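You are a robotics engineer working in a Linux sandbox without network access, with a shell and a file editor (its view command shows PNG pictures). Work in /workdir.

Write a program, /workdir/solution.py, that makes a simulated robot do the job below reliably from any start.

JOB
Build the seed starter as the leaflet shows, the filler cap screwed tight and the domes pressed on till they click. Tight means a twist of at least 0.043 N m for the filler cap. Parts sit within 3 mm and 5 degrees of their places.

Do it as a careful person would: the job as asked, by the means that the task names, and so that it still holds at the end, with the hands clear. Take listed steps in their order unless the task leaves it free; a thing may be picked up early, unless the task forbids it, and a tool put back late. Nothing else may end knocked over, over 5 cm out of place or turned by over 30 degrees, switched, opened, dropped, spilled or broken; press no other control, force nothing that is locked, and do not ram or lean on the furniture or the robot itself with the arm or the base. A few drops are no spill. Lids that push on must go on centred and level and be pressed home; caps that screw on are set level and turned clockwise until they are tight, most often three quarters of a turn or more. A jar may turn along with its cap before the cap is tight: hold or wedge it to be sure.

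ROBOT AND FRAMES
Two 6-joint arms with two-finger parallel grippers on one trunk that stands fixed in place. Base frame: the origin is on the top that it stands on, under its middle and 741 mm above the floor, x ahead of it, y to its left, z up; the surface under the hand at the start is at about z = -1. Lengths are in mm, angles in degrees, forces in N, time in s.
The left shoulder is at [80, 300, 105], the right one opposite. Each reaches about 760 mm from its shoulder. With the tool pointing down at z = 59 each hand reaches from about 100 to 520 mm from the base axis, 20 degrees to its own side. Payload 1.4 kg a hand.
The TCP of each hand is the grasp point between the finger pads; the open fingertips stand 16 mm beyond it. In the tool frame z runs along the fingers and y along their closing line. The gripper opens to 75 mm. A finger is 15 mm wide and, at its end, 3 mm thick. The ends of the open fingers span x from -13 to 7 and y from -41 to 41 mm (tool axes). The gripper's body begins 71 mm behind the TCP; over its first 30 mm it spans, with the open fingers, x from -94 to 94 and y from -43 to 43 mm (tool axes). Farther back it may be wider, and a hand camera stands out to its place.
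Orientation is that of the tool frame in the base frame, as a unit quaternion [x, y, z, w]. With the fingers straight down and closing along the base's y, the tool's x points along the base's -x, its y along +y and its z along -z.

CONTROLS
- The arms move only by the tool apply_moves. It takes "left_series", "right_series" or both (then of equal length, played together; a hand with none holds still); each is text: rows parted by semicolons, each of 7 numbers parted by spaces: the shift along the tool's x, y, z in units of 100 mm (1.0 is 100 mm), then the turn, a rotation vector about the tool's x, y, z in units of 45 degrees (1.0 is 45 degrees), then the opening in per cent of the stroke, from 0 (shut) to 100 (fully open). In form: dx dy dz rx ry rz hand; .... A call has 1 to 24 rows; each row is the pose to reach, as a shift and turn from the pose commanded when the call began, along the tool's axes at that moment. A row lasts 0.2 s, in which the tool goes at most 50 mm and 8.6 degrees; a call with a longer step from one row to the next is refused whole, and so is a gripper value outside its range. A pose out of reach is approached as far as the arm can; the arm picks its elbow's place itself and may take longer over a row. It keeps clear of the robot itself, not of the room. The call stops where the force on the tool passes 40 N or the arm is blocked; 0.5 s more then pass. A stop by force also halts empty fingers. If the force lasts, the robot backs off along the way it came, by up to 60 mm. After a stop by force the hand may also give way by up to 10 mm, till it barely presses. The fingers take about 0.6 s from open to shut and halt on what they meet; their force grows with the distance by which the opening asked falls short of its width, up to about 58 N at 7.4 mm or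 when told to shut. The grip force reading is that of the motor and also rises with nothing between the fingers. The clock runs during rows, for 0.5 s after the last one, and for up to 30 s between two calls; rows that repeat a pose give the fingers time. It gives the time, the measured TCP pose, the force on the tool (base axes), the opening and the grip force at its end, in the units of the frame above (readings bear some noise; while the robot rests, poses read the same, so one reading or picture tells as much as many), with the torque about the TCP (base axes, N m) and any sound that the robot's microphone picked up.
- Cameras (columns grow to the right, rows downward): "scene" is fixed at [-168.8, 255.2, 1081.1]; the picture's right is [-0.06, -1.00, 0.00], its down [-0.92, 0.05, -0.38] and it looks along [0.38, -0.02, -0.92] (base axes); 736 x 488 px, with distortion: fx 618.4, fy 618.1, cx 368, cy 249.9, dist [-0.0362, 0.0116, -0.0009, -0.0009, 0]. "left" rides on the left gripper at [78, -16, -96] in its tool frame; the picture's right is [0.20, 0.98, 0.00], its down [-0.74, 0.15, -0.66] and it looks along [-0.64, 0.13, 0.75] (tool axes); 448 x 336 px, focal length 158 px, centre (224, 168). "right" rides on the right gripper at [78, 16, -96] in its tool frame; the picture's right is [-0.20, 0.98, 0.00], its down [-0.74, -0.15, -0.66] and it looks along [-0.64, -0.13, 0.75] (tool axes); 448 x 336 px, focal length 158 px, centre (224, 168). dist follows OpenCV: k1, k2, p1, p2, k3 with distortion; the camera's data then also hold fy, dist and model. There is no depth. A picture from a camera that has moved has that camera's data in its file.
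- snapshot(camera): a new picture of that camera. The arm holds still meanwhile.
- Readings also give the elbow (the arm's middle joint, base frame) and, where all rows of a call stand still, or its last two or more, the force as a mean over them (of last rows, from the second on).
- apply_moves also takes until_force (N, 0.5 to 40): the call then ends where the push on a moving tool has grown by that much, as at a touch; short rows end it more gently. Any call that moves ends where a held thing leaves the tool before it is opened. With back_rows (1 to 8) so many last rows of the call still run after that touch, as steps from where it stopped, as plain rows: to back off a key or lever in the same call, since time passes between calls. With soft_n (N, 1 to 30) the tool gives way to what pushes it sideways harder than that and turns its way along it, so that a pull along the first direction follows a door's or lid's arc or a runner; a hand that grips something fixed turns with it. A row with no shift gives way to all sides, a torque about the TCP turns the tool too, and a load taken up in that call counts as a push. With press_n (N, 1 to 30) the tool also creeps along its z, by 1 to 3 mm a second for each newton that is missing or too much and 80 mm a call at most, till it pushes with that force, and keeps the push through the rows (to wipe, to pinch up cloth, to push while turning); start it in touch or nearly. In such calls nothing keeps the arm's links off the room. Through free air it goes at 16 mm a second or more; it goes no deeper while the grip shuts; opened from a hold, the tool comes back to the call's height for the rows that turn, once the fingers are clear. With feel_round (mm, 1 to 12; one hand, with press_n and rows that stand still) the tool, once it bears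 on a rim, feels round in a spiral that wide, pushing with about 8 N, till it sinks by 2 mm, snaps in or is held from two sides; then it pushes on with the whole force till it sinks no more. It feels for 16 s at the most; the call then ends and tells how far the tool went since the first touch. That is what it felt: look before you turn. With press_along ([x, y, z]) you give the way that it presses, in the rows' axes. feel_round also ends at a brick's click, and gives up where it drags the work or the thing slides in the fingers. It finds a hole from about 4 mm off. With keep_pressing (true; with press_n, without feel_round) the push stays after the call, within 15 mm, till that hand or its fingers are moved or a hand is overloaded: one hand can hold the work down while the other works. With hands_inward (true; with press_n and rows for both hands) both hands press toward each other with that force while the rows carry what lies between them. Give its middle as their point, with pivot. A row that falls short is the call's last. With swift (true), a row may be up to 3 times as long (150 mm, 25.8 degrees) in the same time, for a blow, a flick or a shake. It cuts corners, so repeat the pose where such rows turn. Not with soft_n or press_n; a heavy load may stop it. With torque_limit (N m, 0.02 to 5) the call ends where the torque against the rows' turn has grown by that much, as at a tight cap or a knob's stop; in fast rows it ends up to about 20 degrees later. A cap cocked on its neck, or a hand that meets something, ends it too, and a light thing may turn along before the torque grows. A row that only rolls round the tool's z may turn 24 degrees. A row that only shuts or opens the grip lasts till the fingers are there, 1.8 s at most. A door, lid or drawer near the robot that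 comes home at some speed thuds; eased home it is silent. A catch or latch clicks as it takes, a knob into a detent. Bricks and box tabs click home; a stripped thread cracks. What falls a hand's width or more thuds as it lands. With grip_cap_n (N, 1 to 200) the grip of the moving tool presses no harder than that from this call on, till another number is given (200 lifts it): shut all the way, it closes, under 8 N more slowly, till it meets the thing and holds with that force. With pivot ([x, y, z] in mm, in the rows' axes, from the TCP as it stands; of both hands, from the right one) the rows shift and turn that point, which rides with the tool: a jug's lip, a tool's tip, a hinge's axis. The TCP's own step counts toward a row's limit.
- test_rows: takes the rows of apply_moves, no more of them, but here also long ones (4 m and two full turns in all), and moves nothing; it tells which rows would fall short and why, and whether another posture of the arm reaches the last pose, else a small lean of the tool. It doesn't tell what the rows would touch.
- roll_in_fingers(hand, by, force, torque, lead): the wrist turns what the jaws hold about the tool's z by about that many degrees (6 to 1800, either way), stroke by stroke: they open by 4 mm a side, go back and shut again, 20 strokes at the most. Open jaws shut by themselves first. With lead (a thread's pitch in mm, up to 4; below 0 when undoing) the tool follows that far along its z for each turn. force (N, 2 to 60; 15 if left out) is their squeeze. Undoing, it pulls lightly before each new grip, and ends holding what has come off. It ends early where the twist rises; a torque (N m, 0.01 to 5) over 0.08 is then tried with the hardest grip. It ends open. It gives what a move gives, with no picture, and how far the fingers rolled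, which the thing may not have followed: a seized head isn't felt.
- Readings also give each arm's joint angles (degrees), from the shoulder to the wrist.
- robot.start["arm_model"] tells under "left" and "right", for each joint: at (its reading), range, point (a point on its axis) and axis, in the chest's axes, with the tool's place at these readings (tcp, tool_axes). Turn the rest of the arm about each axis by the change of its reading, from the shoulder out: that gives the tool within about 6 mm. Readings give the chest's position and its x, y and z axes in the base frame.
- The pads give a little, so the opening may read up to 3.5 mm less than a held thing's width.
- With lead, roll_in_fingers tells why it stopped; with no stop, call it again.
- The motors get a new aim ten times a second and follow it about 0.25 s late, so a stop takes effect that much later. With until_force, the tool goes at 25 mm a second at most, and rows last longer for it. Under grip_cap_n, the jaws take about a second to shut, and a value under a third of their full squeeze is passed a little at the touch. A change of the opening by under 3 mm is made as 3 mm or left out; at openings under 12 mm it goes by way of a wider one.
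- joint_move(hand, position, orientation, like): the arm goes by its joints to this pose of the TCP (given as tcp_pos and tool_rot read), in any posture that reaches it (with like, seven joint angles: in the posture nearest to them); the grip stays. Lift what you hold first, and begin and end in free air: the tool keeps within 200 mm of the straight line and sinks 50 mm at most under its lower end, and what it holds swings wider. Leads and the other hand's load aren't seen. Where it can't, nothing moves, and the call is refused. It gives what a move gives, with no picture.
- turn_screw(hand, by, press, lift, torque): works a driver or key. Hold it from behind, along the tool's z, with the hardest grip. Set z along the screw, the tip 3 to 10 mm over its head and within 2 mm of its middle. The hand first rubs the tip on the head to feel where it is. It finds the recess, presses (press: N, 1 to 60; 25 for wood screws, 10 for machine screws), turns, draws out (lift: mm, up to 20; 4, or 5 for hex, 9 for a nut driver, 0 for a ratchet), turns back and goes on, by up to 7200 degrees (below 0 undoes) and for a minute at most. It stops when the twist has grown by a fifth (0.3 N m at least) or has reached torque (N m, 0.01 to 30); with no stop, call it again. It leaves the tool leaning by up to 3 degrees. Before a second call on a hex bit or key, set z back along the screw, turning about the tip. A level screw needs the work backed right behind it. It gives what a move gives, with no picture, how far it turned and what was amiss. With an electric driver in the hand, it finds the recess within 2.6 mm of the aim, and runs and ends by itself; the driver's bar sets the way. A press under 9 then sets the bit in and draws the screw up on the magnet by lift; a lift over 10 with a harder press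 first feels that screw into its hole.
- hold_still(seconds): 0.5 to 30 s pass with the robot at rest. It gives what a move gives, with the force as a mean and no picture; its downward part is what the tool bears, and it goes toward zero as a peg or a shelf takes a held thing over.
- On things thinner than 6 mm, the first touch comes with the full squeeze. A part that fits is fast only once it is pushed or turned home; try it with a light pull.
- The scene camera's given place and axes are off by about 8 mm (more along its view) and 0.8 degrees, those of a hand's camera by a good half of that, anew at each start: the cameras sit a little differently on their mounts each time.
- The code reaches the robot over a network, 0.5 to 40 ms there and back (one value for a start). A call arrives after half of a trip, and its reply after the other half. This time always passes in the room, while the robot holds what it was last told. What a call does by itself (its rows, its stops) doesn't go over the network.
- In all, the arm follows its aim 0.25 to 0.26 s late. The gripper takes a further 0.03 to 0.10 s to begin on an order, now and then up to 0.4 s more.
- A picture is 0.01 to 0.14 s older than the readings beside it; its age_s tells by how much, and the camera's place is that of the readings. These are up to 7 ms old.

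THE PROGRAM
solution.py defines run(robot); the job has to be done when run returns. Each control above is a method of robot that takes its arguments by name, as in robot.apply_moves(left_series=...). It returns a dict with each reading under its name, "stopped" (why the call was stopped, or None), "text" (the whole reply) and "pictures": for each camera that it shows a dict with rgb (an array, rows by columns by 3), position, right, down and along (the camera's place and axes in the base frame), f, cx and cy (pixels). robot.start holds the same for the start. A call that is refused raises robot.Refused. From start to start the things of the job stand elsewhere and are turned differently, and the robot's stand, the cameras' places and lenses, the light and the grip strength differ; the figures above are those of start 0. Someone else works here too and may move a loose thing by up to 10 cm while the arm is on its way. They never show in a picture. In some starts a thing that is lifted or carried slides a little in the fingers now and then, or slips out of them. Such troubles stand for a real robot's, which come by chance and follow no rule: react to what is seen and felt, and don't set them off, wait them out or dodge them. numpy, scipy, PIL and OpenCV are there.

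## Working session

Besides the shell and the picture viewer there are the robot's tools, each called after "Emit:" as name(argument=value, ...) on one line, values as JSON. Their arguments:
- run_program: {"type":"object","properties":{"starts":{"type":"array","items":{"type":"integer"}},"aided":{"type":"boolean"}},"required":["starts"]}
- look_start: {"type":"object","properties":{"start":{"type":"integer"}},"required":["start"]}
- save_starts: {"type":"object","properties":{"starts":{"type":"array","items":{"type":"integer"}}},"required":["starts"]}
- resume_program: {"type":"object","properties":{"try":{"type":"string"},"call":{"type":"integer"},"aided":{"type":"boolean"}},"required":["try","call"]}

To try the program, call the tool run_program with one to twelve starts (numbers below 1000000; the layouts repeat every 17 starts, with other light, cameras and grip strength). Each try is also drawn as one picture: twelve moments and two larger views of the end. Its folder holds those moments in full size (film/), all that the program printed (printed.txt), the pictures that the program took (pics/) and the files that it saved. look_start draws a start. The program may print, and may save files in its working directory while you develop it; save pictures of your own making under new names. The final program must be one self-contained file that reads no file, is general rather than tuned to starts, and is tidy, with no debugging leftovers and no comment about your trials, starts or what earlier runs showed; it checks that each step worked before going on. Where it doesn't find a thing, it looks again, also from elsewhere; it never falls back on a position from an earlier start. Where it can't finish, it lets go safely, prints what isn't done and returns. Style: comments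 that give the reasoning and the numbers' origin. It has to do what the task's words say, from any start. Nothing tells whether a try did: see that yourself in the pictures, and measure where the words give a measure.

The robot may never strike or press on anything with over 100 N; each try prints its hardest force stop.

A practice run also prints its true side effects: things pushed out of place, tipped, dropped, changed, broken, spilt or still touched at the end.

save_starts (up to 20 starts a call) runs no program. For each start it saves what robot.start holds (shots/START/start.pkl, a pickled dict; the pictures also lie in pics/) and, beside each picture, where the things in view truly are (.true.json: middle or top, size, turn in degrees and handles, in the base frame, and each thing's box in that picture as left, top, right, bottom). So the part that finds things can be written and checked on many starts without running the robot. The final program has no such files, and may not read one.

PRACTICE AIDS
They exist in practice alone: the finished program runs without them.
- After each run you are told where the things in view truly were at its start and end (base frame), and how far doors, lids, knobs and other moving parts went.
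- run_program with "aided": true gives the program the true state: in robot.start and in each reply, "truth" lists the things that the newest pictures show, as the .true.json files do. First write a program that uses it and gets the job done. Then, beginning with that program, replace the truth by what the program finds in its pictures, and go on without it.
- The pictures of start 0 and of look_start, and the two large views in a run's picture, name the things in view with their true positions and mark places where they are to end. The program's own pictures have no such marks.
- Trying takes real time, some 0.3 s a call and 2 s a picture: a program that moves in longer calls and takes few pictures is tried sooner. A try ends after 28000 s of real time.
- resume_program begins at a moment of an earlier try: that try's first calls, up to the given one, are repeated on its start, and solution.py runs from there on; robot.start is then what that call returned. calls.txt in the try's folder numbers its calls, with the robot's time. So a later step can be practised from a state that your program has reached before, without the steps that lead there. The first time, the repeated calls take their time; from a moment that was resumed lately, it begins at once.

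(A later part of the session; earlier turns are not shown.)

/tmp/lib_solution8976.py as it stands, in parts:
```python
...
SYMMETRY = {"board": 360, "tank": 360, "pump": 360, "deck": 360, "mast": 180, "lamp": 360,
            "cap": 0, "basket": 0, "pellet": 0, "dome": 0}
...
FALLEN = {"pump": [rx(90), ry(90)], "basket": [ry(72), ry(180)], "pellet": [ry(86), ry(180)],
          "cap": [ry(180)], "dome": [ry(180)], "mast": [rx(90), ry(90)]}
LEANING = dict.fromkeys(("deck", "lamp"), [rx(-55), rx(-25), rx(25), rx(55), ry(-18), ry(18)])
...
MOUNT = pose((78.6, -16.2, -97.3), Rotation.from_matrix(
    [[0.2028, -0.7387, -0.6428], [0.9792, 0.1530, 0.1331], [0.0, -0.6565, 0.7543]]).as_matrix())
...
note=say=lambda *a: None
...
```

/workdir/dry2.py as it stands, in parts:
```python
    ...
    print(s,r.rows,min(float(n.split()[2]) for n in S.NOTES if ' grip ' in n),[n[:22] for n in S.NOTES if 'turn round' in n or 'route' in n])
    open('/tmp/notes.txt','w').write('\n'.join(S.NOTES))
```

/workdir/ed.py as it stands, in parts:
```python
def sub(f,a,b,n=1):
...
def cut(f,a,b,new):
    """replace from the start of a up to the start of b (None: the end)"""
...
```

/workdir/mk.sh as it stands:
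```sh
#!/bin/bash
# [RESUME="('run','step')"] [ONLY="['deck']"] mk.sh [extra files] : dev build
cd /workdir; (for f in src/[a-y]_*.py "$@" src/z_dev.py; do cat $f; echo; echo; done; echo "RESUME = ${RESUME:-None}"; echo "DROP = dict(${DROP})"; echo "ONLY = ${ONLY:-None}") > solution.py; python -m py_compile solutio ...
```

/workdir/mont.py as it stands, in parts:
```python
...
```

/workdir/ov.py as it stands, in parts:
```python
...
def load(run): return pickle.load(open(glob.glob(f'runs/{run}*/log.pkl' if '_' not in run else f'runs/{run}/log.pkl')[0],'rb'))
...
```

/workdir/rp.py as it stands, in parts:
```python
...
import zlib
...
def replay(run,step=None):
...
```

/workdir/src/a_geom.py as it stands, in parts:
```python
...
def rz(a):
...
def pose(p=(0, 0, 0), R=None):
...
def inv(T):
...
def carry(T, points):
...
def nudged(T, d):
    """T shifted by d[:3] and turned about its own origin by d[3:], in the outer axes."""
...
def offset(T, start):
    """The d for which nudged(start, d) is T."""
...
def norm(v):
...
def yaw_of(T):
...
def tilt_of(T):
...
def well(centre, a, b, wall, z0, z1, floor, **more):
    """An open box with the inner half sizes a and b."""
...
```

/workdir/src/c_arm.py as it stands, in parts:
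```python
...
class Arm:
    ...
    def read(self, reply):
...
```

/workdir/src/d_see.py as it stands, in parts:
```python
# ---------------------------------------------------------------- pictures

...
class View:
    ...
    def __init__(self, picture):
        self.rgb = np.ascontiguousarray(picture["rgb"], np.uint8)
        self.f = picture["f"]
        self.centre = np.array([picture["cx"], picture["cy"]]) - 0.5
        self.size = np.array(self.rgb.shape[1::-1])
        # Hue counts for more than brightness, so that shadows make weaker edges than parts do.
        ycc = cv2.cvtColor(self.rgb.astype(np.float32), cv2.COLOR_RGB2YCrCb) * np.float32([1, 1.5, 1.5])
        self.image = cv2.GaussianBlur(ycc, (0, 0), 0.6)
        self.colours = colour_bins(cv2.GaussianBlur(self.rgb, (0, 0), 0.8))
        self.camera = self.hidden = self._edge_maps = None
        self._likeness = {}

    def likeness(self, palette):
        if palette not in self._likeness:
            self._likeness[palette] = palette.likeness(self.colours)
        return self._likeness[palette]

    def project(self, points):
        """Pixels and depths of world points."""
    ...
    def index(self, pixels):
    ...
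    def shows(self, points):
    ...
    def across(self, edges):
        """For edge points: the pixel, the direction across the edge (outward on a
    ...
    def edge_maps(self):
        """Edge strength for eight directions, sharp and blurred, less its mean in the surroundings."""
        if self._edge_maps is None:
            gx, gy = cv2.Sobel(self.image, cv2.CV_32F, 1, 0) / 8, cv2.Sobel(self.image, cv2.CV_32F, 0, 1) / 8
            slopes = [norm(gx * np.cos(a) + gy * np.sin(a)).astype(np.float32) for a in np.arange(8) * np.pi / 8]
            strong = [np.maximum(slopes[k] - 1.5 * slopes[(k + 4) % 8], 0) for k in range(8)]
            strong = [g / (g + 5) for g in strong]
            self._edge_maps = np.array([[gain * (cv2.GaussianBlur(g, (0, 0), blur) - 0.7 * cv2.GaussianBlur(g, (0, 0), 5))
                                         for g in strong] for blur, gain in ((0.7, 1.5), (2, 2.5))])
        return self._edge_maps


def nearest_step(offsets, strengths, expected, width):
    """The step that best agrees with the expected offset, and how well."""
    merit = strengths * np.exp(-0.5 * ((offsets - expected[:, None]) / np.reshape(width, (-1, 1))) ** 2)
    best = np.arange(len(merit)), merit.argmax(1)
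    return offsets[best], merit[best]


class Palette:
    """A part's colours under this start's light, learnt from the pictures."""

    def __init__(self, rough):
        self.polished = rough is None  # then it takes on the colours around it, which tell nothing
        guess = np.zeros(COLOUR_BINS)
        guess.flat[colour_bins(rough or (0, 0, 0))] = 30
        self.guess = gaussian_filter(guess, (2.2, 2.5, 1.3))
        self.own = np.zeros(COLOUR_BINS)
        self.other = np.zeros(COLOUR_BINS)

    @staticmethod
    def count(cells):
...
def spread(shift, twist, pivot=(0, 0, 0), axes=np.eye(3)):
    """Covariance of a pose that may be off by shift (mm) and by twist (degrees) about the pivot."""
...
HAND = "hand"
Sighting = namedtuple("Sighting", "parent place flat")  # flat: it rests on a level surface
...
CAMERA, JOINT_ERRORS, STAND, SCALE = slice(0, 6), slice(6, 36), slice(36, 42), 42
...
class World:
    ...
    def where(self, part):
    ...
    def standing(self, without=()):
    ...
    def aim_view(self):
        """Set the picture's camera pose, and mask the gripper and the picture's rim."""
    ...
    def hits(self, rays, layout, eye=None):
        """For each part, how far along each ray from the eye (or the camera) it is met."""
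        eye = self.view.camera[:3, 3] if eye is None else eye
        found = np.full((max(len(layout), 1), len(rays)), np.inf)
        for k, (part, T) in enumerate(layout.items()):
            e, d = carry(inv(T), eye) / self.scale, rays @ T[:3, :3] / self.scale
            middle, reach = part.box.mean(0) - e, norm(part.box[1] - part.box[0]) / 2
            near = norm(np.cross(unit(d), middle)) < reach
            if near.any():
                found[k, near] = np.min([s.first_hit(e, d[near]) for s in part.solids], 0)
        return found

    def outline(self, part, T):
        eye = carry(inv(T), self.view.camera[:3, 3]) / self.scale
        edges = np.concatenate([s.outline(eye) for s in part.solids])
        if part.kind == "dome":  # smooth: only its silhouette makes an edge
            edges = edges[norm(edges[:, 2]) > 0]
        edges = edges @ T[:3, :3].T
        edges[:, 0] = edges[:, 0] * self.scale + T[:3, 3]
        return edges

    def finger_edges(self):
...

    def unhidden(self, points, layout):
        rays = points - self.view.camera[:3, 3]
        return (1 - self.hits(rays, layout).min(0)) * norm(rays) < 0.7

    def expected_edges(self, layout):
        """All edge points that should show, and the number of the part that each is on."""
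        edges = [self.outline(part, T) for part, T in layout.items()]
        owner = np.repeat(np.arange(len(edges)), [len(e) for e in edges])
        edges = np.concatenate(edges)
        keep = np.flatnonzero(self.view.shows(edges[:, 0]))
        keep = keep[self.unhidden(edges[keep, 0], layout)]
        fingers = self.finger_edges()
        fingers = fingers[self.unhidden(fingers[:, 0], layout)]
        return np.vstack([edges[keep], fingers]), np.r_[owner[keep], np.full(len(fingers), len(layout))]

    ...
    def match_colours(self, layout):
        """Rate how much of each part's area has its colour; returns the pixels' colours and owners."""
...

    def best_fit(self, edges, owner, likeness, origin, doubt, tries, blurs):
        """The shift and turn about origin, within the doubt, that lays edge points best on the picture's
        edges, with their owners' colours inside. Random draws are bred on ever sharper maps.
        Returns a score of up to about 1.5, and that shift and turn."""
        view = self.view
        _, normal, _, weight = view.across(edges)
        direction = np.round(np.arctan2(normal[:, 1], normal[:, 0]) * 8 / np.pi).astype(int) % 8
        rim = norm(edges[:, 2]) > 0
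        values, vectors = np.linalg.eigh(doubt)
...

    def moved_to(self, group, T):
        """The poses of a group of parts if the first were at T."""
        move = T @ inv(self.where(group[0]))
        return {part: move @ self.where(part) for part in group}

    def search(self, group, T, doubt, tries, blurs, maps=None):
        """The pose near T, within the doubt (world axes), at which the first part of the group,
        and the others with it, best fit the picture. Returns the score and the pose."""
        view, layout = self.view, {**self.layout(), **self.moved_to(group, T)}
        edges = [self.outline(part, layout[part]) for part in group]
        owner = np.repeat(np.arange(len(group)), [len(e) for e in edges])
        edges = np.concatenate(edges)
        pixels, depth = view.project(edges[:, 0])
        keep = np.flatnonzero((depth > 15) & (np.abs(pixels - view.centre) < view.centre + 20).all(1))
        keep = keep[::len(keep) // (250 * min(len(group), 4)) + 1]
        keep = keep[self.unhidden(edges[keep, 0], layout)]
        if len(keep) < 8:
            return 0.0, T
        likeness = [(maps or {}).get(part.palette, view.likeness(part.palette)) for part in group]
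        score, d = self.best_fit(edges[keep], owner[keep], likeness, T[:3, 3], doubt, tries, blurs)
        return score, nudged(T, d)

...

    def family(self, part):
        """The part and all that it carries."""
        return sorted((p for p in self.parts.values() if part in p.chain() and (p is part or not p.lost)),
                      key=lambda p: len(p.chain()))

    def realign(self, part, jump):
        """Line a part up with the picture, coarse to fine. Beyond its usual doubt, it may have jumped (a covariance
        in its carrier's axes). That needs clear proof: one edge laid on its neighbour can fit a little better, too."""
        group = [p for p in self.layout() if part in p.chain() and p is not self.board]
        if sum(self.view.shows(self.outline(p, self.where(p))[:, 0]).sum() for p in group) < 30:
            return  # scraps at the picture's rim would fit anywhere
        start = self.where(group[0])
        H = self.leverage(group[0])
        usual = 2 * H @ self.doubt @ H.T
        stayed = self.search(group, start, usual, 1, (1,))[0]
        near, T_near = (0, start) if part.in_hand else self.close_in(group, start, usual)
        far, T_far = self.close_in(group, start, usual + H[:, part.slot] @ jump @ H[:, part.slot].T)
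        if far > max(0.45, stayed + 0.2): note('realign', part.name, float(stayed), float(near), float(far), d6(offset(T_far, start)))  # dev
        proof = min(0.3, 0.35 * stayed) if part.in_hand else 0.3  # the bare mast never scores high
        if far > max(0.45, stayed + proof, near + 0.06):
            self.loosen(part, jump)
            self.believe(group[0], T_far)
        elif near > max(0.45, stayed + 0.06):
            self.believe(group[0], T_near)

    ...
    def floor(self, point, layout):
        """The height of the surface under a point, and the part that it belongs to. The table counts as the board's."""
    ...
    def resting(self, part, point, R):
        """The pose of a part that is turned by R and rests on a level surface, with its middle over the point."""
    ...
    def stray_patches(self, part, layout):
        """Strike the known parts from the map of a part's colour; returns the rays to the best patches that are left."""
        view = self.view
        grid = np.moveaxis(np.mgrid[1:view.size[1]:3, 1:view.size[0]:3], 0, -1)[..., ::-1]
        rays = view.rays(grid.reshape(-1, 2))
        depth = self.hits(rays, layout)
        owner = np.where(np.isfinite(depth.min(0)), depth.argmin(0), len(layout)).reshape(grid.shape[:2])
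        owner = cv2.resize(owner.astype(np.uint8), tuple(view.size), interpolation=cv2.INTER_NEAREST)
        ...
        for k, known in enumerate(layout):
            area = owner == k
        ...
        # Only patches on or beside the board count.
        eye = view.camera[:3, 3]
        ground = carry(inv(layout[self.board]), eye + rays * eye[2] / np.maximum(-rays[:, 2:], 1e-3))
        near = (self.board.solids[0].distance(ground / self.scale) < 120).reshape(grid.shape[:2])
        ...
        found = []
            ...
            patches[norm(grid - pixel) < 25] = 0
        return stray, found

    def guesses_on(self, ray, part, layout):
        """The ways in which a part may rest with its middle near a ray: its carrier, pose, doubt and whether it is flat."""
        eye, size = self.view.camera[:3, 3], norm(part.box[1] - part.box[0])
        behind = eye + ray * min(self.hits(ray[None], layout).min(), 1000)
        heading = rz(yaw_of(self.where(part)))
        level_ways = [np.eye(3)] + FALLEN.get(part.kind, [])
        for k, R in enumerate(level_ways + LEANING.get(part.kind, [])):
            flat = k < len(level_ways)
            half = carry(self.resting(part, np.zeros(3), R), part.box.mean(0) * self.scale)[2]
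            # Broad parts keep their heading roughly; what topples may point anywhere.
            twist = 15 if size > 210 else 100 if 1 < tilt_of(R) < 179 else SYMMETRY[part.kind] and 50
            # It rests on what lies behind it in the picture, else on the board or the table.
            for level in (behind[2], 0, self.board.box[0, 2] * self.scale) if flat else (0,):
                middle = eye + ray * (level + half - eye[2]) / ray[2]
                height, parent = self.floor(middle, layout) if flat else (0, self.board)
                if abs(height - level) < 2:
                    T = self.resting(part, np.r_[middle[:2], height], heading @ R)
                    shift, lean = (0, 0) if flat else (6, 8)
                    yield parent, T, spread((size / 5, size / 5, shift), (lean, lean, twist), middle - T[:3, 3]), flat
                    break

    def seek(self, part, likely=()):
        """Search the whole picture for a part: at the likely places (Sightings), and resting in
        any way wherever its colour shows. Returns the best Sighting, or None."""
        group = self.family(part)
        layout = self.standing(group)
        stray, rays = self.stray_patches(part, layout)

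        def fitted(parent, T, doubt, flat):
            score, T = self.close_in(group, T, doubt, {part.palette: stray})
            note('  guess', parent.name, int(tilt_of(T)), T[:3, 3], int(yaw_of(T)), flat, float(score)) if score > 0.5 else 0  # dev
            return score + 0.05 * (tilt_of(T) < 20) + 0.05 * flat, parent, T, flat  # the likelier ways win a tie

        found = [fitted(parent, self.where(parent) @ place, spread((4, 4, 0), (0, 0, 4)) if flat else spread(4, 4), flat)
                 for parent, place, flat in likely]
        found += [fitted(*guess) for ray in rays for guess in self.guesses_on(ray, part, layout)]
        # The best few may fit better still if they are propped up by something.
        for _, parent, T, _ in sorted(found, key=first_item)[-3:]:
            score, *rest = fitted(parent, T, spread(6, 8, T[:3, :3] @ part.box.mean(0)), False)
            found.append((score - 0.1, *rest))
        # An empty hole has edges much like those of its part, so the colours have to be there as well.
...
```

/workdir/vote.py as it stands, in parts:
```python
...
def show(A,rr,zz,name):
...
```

View /workdir/v/a.png

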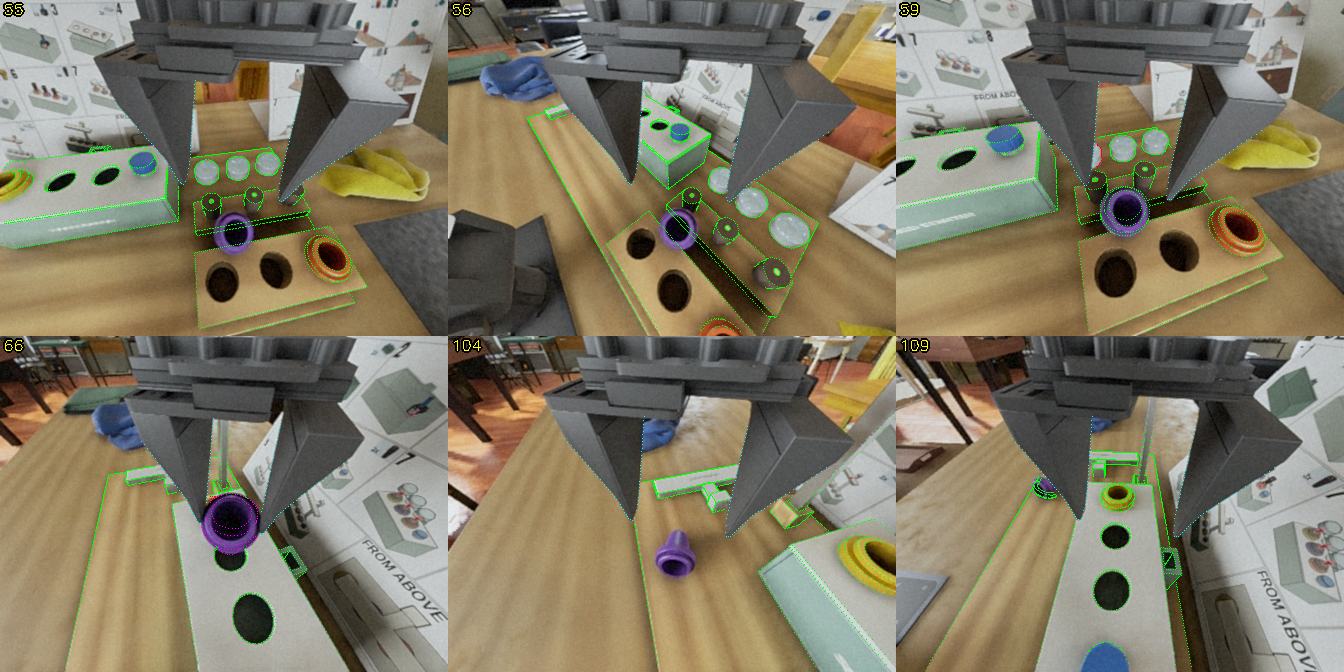

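```bash
cd /workdir && cp -r src src_v35 && grep -c sighted runs/*/notes.txt | grep -v ':0' | sed 's|runs/||; s|/notes.txt||' | tr '\n' ' '; echo; cat dev.py; for d in $(grep -l sighted runs/*/notes.txt); do echo -n "$(basename $(dirname $d)) $(grep -h '^RESUME' $(dirname $d)/solution.py | cut -c10-); "; done
```

```text
022_start29:44 023_start32:2 024_start34:13 024_start35:7 025_start41:2 027_start43:2 027_start46:2 027_start52:2 029_start52:4 030_start52:12 031_start52:13 032_start52:21 033_start52:39 035_start59:4 035_start62:2 035_start63:8 035_start64:13 
"""offline helpers"""
import os,glob,pickle,types,sys,cv2,numpy as np
from mont import mont
np.set_printoptions(precision=2,suppress=True,linewidth=170)
def lib(pat='src/[a-y]_*.py'):
    src='\n\n'.join(open(f).read() for f in sorted(glob.glob(pat)))
    open('/tmp/lib_solution%d.py'%os.getpid(),'w').write(src+'\nnote=say=lambda *a: None\ndef d6(d): return np.r_[d[:3], np.degrees(d[3:])]\n')
    sys.path.insert(0,'/tmp'); return __import__('lib_solution%d'%os.getpid())
class Fake:
    Refused=Exception
    def __init__(s,start): s.start=start; s.next=None
    def snapshot(s,camera): return s.next
def overlay(S,w,scale=2,crop=None):
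    v=w.view; im=cv2.resize(v.rgb[:,:,::-1],None,fx=scale,fy=scale,interpolation=cv2.INTER_CUBIC)
    lay=w.layout(); e,o=w.expected_edges(lay); px=v.project(e[:,0])[0]
    parts=list(lay)
    for p,k in zip(px,o):
        c=(255,255,0) if k==len(parts) else (0,0,255) if not parts[k].seen else (255,0,255) if parts[k].in_hand else (0,255,0)
        x,y=np.round((p+.5)*scale-.5).astype(int)
        if 0<=x<im.shape[1] and 0<=y<im.shape[0]: im[y,x]=c
    im=np.ascontiguousarray(im[::-1,::-1])
    if crop: im=np.ascontiguousarray(im[crop[1]*scale:crop[3]*scale,crop[0]*scale:crop[2]*scale])
    return im
def report(w):
    return ' '.join(f"{n.split()[0][:4]}{n[-1] if n[-1].isdigit() else ''}:{p.shown:.0f}/{p.edge_match:.2f}/{p.colour_match:.2f}" for n,p in w.parts.items() if p.shown>0)
def zoom(S,w,point,half=40,scale=5,draw=True):
    v=w.view; c=np.round(v.project(np.array(point,float))[0]).astype(int)
    pad=cv2.copyMakeBorder(v.rgb[:,:,::-1],400,400,400,400,cv2.BORDER_CONSTANT)
    c=np.clip(c,-100,500)
    im=cv2.resize(pad[400+c[1]-half:400+c[1]+half,400+c[0]-half:400+c[0]+half],None,fx=scale,fy=scale,interpolation=cv2.INTER_CUBIC)
    im=np.clip(255*(im/255.)**0.75,0,255).astype('u1')
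    if draw:
        lay=w.layout(); e,o=w.expected_edges(lay); parts=list(lay)
        for p,k in zip((v.project(e[:,0])[0]-c+half+.5)*scale-.5,o):
            col=(255,255,0) if k==len(parts) else (255,0,255) if parts[k].in_hand else (0,255,0)
            if abs(p).max()<3000: cv2.circle(im,tuple(np.round(p).astype(int).tolist()),1,col,-1)
    return np.ascontiguousarray(im[::-1,::-1])
022_start29 None; 023_start32 None; 024_start34 None; 024_start35 None; 025_start41 None; 027_start43 None; 027_start46 None; 027_start52 None; 029_start52 ('027_start52','mast'); 030_start52 ('027_start52','mast'); 031_start52 ('027_start52','mast'); 032_start52 ('027_start52','mast'); 033_start52 ('027_start52','mast'); 035_start59 None; 035_start62 None; 035_start63 None; 035_start64 None; 
```

```bash
cd /workdir && cat ed.py && cat > /tmp/e.py <<'EOF'
from ed import *
sub('d','''        self._likeness = {}

    def likeness(self, palette):
        if palette not in self._likeness:
            self._likeness[palette] = palette.likeness(self.colours)
        return self._likeness[palette]
''','''        self.maps = {}  # how much each pixel looks like a thing, by that thing (mostly a palette) and by blur

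    @property
    def eye(self):
        return self.camera[:3, 3]

    def likeness(self, thing, blur=0):
        if (thing, blur) not in self.maps:
            self.maps[thing, blur] = (cv2.GaussianBlur(self.likeness(thing), (0, 0), blur) if blur
                                      else thing.likeness(self.colours))
        return self.maps[thing, blur]
''')
sub('d','''        return self._edge_maps

''','''        return self._edge_maps

    def judge(self, edges, owner, things, origin):
        """A function that tells how well shifts and turns about origin lay edge points on the picture's edges,
        with their owners' colours inside. For each it gives a sum of marks, and what that is to be divided by."""
        _, normal, _, weight = self.across(edges)
        direction = np.round(np.arctan2(normal[:, 1], normal[:, 0]) * 8 / np.pi).astype(int) % 8
        rim = norm(edges[:, 2]) > 0

        def marks(d, blur):
            turns = Rotation.from_rotvec(d[:, 3:]).as_matrix().transpose(0, 2, 1)
            at = self.project((edges[:, 0] - origin) @ turns + (origin + d[:, None, :3]))[0]
            maps = np.array([self.likeness(thing, blur) for thing in things])
            inside, outside = (maps[(owner, *self.index(at + s * (1 + blur) * normal))] for s in (-1, 1))
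            fit = self.edge_maps()[(int(blur > 1), direction, *self.index(at))] * min(1, 2 / blur)
            fit = fit + np.where(rim, inside - 0.7 * outside, 0.25 * (inside + outside))
            counted = weight * ~self.hidden[self.index(at)]
            return np.array([(fit * counted).sum(1), 0.8 * counted.sum(1) + 0.2 * weight.sum() + 3])

        return marks

''')
cut('d','    def best_fit(','    def moved_to(','''    def best_fit(self, judges, doubt, tries, blurs):
        """The shift and turn, within the doubt, that the judges of one or more pictures like best, after its
        score of up to about 1.5. Random draws are bred on ever sharper maps."""
        values, vectors = np.linalg.eigh(doubt)
        root = vectors * np.sqrt(np.maximum(values, 0))

        def score(draws, blur):
            total, count = sum(marks(draws @ root.T, blur) for marks in judges)
            return total / count - 0.002 * (draws ** 2).sum(1)

        draws = self.random.normal(size=(tries, 6))
        draws[0] = 0
        for k, blur in enumerate(blurs):
            scores = np.concatenate([score(some, blur) for some in np.array_split(draws, len(draws) // 200 + 1)])
            best = draws[np.argsort(-scores)[:12]]
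            a, b, c = best[self.random.integers(len(best), size=(3, 108))]
            draws = np.vstack([best, a + 0.8 * (b - c) * self.random.random((108, 1))
                               + self.random.normal(size=(108, 6)) * self.random.random((108, 1)) * 0.3 * 0.8 ** k])
        return scores.max(), root @ best[0]

''')
cut('d','    def search(','    def family(','''    def search(self, group, T, doubt, tries, blurs, views=()):
        """The pose near T, within the doubt (world axes), at which the first part of the group, and the
        others with it, best fit the views (or else the last picture). Returns the score and the pose."""
        layout, judges = {**self.layout(), **self.moved_to(group, T)}, []
        for view in views or [self.view]:
            edges = [self.outline(part, layout[part], view) for part in group]
            owner = np.repeat(np.arange(len(group)), [len(e) for e in edges])
            edges = np.concatenate(edges)
            pixels, depth = view.project(edges[:, 0])
            keep = np.flatnonzero((depth > 15) & (np.abs(pixels - view.centre) < view.centre + 20).all(1))
            keep = keep[::len(keep) // (250 * min(len(group), 4)) + 1]
            keep = keep[self.unhidden(edges[keep, 0], layout, view)]
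            if len(keep) >= 8:
                things = [part if (part, 0) in view.maps else part.palette for part in group]
                judges.append(view.judge(edges[keep], owner[keep], things, T[:3, 3]))
        if not judges:
            return 0.0, T
        score, d = self.best_fit(judges, doubt, tries, blurs)
        return score, nudged(T, d)

    def close_in(self, group, T, doubt, views=()):
        """Search from coarse to fine, with as many stages as the doubt calls for."""
        reach = min(100, norm(group[0].box[1] - group[0].box[0]) / 2)
        blur = np.sqrt(np.trace(doubt[:3, :3]) + reach ** 2 * np.trace(doubt[3:, 3:]))
        score = 0
        for wide, tries, blurs in ((15, 1500, (12, 12, 8, 8, 5, 3, 2)), (4, 300, (5, 3, 3, 2, 2, 1, 1)),
                                   (1.5, 150, (3, 2, 2, 1, 1, 1))):
            if blur > wide:
                score, T = self.search(group, T, doubt, tries, np.minimum(blurs, 1 + reach // 8), views)
                doubt, blur = doubt * (wide / blur) ** 2, wide
        return score, T

    def find_fingers(self):
        """Place the camera roughly on its mount, by where the dark fingers show."""
        view, tool = self.view, self.tool()
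        view.hidden = np.zeros_like(view.hidden)
        view.maps[HAND, 0] = 1 / (1 + (view.image[..., 0] / 70) ** 4)
        edges = self.finger_edges()
        judge = view.judge(edges, np.zeros(len(edges), int), [HAND], tool[:3, 3])
        d = self.best_fit([judge], spread(5, 0.5), 1500, (4, 3, 2, 2, 2, 1, 1, 1, 1))[1]
        self.errors[CAMERA] = offset(inv(nudged(tool, d)) @ view.camera, MOUNT)
        self.aim_view()

''')
sub('d','''    def outline(self, part, T):
        eye = carry(inv(T), self.view.camera[:3, 3]) / self.scale''','''    def outline(self, part, T, view):
        eye = carry(inv(T), view.eye) / self.scale''')
sub('d','''    def unhidden(self, points, layout):
        rays = points - self.view.camera[:3, 3]
        return (1 - self.hits(rays, layout).min(0))''','''    def unhidden(self, points, layout, view):
        rays = points - view.eye
        return (1 - self.hits(rays, layout, view.eye).min(0))''')
sub('d','[self.outline(part, T) for part, T in layout.items()]','[self.outline(part, T, self.view) for part, T in layout.items()]')
sub('d','''        keep = keep[self.unhidden(edges[keep, 0], layout)]
        fingers = self.finger_edges()
        fingers = fingers[self.unhidden(fingers[:, 0], layout)]''','''        keep = keep[self.unhidden(edges[keep, 0], layout, self.view)]
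        fingers = self.finger_edges()
        fingers = fingers[self.unhidden(fingers[:, 0], layout, self.view)]''')
sub('d','self.outline(p, self.where(p))[:, 0]','self.outline(p, self.where(p), self.view)[:, 0]')
s=open('src/d_see.py').read().replace('self.view.camera[:3, 3]','self.view.eye').replace('eye = view.camera[:3, 3]\n        ground = carry(inv(layout[self.board]), eye + rays * eye[2]','ground = carry(inv(layout[self.board]), view.eye + rays * view.eye[2]')
open('src/d_see.py','w').write(s)
sub('d','''        """Strike the known parts from the map of a part's colour; returns the rays to the best patches that are left."""''',
'''        """Make the part a map of its own, with the known parts struck from its colour. Returns rays to its best patches."""''')
sub('d','''        return stray, found
''','''        view.maps.setdefault((part, 0), stray)
        return found
''')
s=open('src/d_see.py').read()
s=s[:s.index('    def guesses_on(')]+'''    def guesses_on(self, ray, part, layout):
        """The ways in which a part may rest with its middle near a ray: its carrier, pose, doubt and whether it is flat."""
        eye, size = self.view.eye, norm(part.box[1] - part.box[0])
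        behind = eye + ray * min(self.hits(ray[None], layout).min(), 1000)
        level_ways = [np.eye(3)] + FALLEN.get(part.kind, [])
        for k, R in enumerate(level_ways + LEANING.get(part.kind, [])):
            flat = k < len(level_ways)
            half = carry(self.resting(part, np.zeros(3), R), part.box.mean(0) * self.scale)[2]
            # Broad parts keep their heading roughly; what topples may point anywhere.
            toppled = size < 210 and 1 < tilt_of(R) < 179
            twist = 15 if size > 210 else 30 if toppled else SYMMETRY[part.kind] and 50
            # It rests on what lies behind it in the picture, else on the board or the table.
            for level in (behind[2], 0, self.board.box[0, 2] * self.scale) if flat else (0,):
                middle = eye + ray * (level + half - eye[2]) / ray[2]
                height, parent = self.floor(middle, layout) if flat else (0, self.board)
                if abs(height - level) < 2:
                    for heading in range(0, 360, 90 if toppled else 360):
                        T = self.resting(part, np.r_[middle[:2], height], rz(yaw_of(self.where(part)) + heading) @ R)
                        shift, lean = (0, 0) if flat else (6, 8)
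                        yield parent, T, spread((size / 5, size / 5, shift), (lean, lean, twist), middle - T[:3, 3]), flat
                    break

    def seek(self, part, likely=(), earlier=()):
        """Search the whole picture for a part: at the likely places (Sightings), and resting in any way wherever its
        colour shows. It has to fit the earlier views as well, which settles its depth and lean. Returns a Sighting or None."""
        group, views = self.family(part), [*earlier, self.view]
        layout = self.standing(group)
        rays = self.stray_patches(part, layout)

        def fitted(parent, T, doubt, flat):
            score, T = self.close_in(group, T, doubt, views)
            note('  guess', parent.name, int(tilt_of(T)), T[:3, 3], int(yaw_of(T)), flat, float(score)) if score > 0.5 else 0  # dev
            # The likelier ways win a tie. One view alone leaves a free pose much room to fit by chance.
            return score - (0.05 * (tilt_of(T) > 20) + 0.15 * (not flat)) / len(views), parent, T, flat

        found = [fitted(parent, self.where(parent) @ place, spread((4, 4, 0), (0, 0, 4)) if flat else spread(4, 4), flat)
                 for parent, place, flat in likely]
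        found += [fitted(*guess) for ray in rays for guess in self.guesses_on(ray, part, layout)]
        # The best few may fit better still if they are propped up by something.
        for _, parent, T, _ in sorted(found, key=first_item)[-4:]:
            for _ in range(2):
                found.append(fitted(parent, T, spread(6, 8, T[:3, :3] @ part.box.mean(0)), False))
                T = found[-1][2]
        # An empty hole has edges much like those of its part, so the colours have to be there as well.
        for _, parent, T, flat in sorted((guess for guess in found if guess[0] > 0.55), key=first_item, reverse=True):
            self.match_colours({**layout, **self.moved_to(group, T)})
            if max(member.colour_match for member in group) > 0.3:
                self.last_score = _, [self.search(group, T, np.eye(6), 1, (1,), [v])[0] for v in views]  # dev
                return Sighting(parent, inv(self.where(parent)) @ T, flat)
        return None
'''
open('src/d_see.py','w').write(s)
EOF
PYTHONPATH=. python /tmp/e.py && ./mk.sh && cat > ep.py <<'EOF'
"""collect search episodes: world state at each look in which a part is lost, and the two after"""
from rp import *
import copy
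os.makedirs('eps',exist_ok=True)
def dump(w):
    return dict(errors=w.errors.copy(),parts={n:(getattr(p.parent,'name',p.parent),p.place.copy(),p.lost,p.palette.own.astype('f4'),p.palette.other.astype('f4')) for n,p in w.parts.items()},
      q=w.arm.q.copy(),aim=w.arm.aim.copy(),gap=w.arm.gap,camera=w.view.camera,hidden=w.view.hidden)
for a in sys.argv[1:]:
    run,_,step=a.partition(':'); cur=None; out=[]; KN={}
    L=load(run)[1]; last=max(i for i,x in enumerate([x for x in L if x['name']=='snapshot'],1) if x.get('lost'))
    for n,b,x in replay(run,step or None):
        w=b.world; tr=x['o'].get('truth') or []
        KN.update({t['name']:t for t in tr if t['name'].endswith('tank')})
        if x['lost']:
            if cur is None or cur['name']!=x['lost'][0] or cur['after']: cur=dict(name=x['lost'][0],looks=[],after=0); out.append(cur)
        elif cur is not None:
            cur['after']+=1
            if cur['after']>3: cur=None
        if cur is not None: cur['looks'].append(dict(n=n,pic=x['o']['pictures']['left'],truth=tr+list(KN.values()),lost=bool(x['lost']),**dump(w)))
        if n>last+3: break
    open(f'eps/{run}.z','wb').write(zlib.compress(pickle.dumps((load(run)[0],out))))
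    print(run,[(e['name'],e['looks'][0]['n'],len(e['looks'])) for e in out],flush=True)
EOF
python - <<'EOF'
import glob,re
o=[]
for f in sorted(glob.glob('/workdir/runs/*/notes.txt')):
    s=open(f).read()
    if 'sighted' in s:
        st=re.findall(r'===== (.*) call',s[:s.index('sighted')]); o.append(f.split('/')[-2]+':'+(st[-1] if st else ''))
open('/tmp/eps.txt','w').write('\n'.join(o))
EOF
export OMP_NUM_THREADS=1 OPENBLAS_NUM_THREADS=1; time (cat /tmp/eps.txt | xargs -d '\n' -P 2 -n 1 python ep.py 2>&1 | cut -c1-250)
```

```text
def sub(f,a,b,n=1):
    import glob
    f=glob.glob(f'src/{f}_*.py')[0] if len(f)==1 else f
    s=open(f).read(); assert s.count(a)==n or (n==0 and a in s),(f,s.count(a),a); open(f,'w').write(s.replace(a,b))
def cut(f,a,b,new):
    """replace from the start of a up to the start of b (None: the end)"""
    import glob
    f=glob.glob(f'src/{f}_*.py')[0] if len(f)==1 else f
    s=open(f).read(); assert s.count(a)==1,(f,s.count(a),a); i=s.index(a); j=len(s) if b is None else s.index(b,i+1); open(f,'w').write(s[:i]+new+s[j:])
Traceback (most recent call last):
  File "/workdir/ep.py", line 2, in <module>
    from rp import *
  File "/workdir/rp.py", line 2, in <module>
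    from dev import *
  File "/workdir/dev.py", line 3, in <module>
    from mont import mont
  File "/workdir/mont.py", line 2, in <module>
    if os.path.exists("v/a.png"): os.remove("v/a.png")
                                  ~~~~~~~~~^^^^^^^^^^^
FileNotFoundError: [Errno 2] No such file or directory: 'v/a.png'
023_start32 [('deck', 18, 5)]
024_start34 [('pump', 11, 19), ('deck', 38, 5)]
024_start35 [('pump', 11, 5), ('deck', 24, 5), ('yellow basket', 37, 4)]
025_start41 [('deck', 18, 5)]
027_start43 [('dome 1', 86, 5)]
027_start46 [('orange basket', 58, 5)]
027_start52 [('purple basket', 46, 5)]
029_start52 [('mast', 4, 5), ('lamp', 22, 5)]
030_start52 [('mast', 4, 7), ('tank', 14, 3), ('tank', 17, 3), ('tank', 20, 3), ('tank', 23, 3), ('tank', 26, 1)]
031_start52 [('mast', 4, 6), ('lamp', 26, 4), ('lamp', 30, 4), ('lamp', 34, 4), ('lamp', 38, 4), ('lamp', 42, 4)]
032_start52 [('mast', 4, 6), ('mast', 10, 4), ('mast', 14, 10), ('mast', 24, 8), ('mast', 32, 10)]
035_start59 [('deck', 21, 5), ('deck', 26, 5)]
035_start62 [('pellet 1', 69, 5)]
033_start52 [('mast', 4, 21), ('mast', 25, 4), ('mast', 29, 4), ('mast', 33, 24), ('mast', 57, 5)]
035_start64 [('deck', 25, 16)]
035_start63 [('purple basket', 54, 6), ('purple basket', 104, 8)]
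real	1m44.365s
user	3m14.982s
sys	0m3.352s
```

```bash
cd /workdir && ls && wc -l src/*.py && diff -rq src src_v35; cat final.sh mk.sh
```

```text
V2.pkl
__pycache__
cal.py
chk.py
cl.py
dev.py
dry.py
dry2.py
dryall.sh
ed.py
ep.py
eps
ex
final.sh
fing.py
jumps.py
kerr.py
kin.py
layouts.npy
lg.py
mask2.npy
mk.sh
model.pkl
mont.py
mv.py
n.sh
ov.py
pics
plan_views.py
plot.py
rel.py
rp.py
rs.py
rs2.py
runs
seated.py
shots
shp.py
solution.py
src
src_v35
st.py
start0
t.py
t10.py
t2.py
t3.py
t4.py
t5.py
t6.py
t7.py
t8.py
t9.py
t9b.py
tr.py
v
views2.pkl
vote.py
zm.py
   237 src/a_geom.py
   128 src/b_kit.py
   161 src/c_arm.py
   678 src/d_see.py
   217 src/e_move.py
   293 src/f_hand.py
   326 src/g_job.py
   116 src/z_dev.py
  2156 total
Files src/d_see.py and src_v35/d_see.py differ
#!/bin/bash
cd /workdir; python - <<'P'
import glob,re
src='\n\n\n'.join(open(f).read().strip('\n') for f in sorted(glob.glob('src/[a-y]_*.py')))+'\n'
src=''.join(l for l in src.splitlines(True) if not l.rstrip().endswith('# dev'))
src=re.sub(r'\n\n\n(?= )','\n\n',src)
open('solution.py','w').write(src)
P
python -m py_compile solution.py; grep -nE 'note\(|say\(|d6|tell\(' solution.py; wc -l solution.py
#!/bin/bash
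# [RESUME="('run','step')"] [ONLY="['deck']"] mk.sh [extra files] : dev build
cd /workdir; (for f in src/[a-y]_*.py "$@" src/z_dev.py; do cat $f; echo; echo; done; echo "RESUME = ${RESUME:-None}"; echo "DROP = dict(${DROP})"; echo "ONLY = ${ONLY:-None}") > solution.py; python -m py_compile solution.py
```

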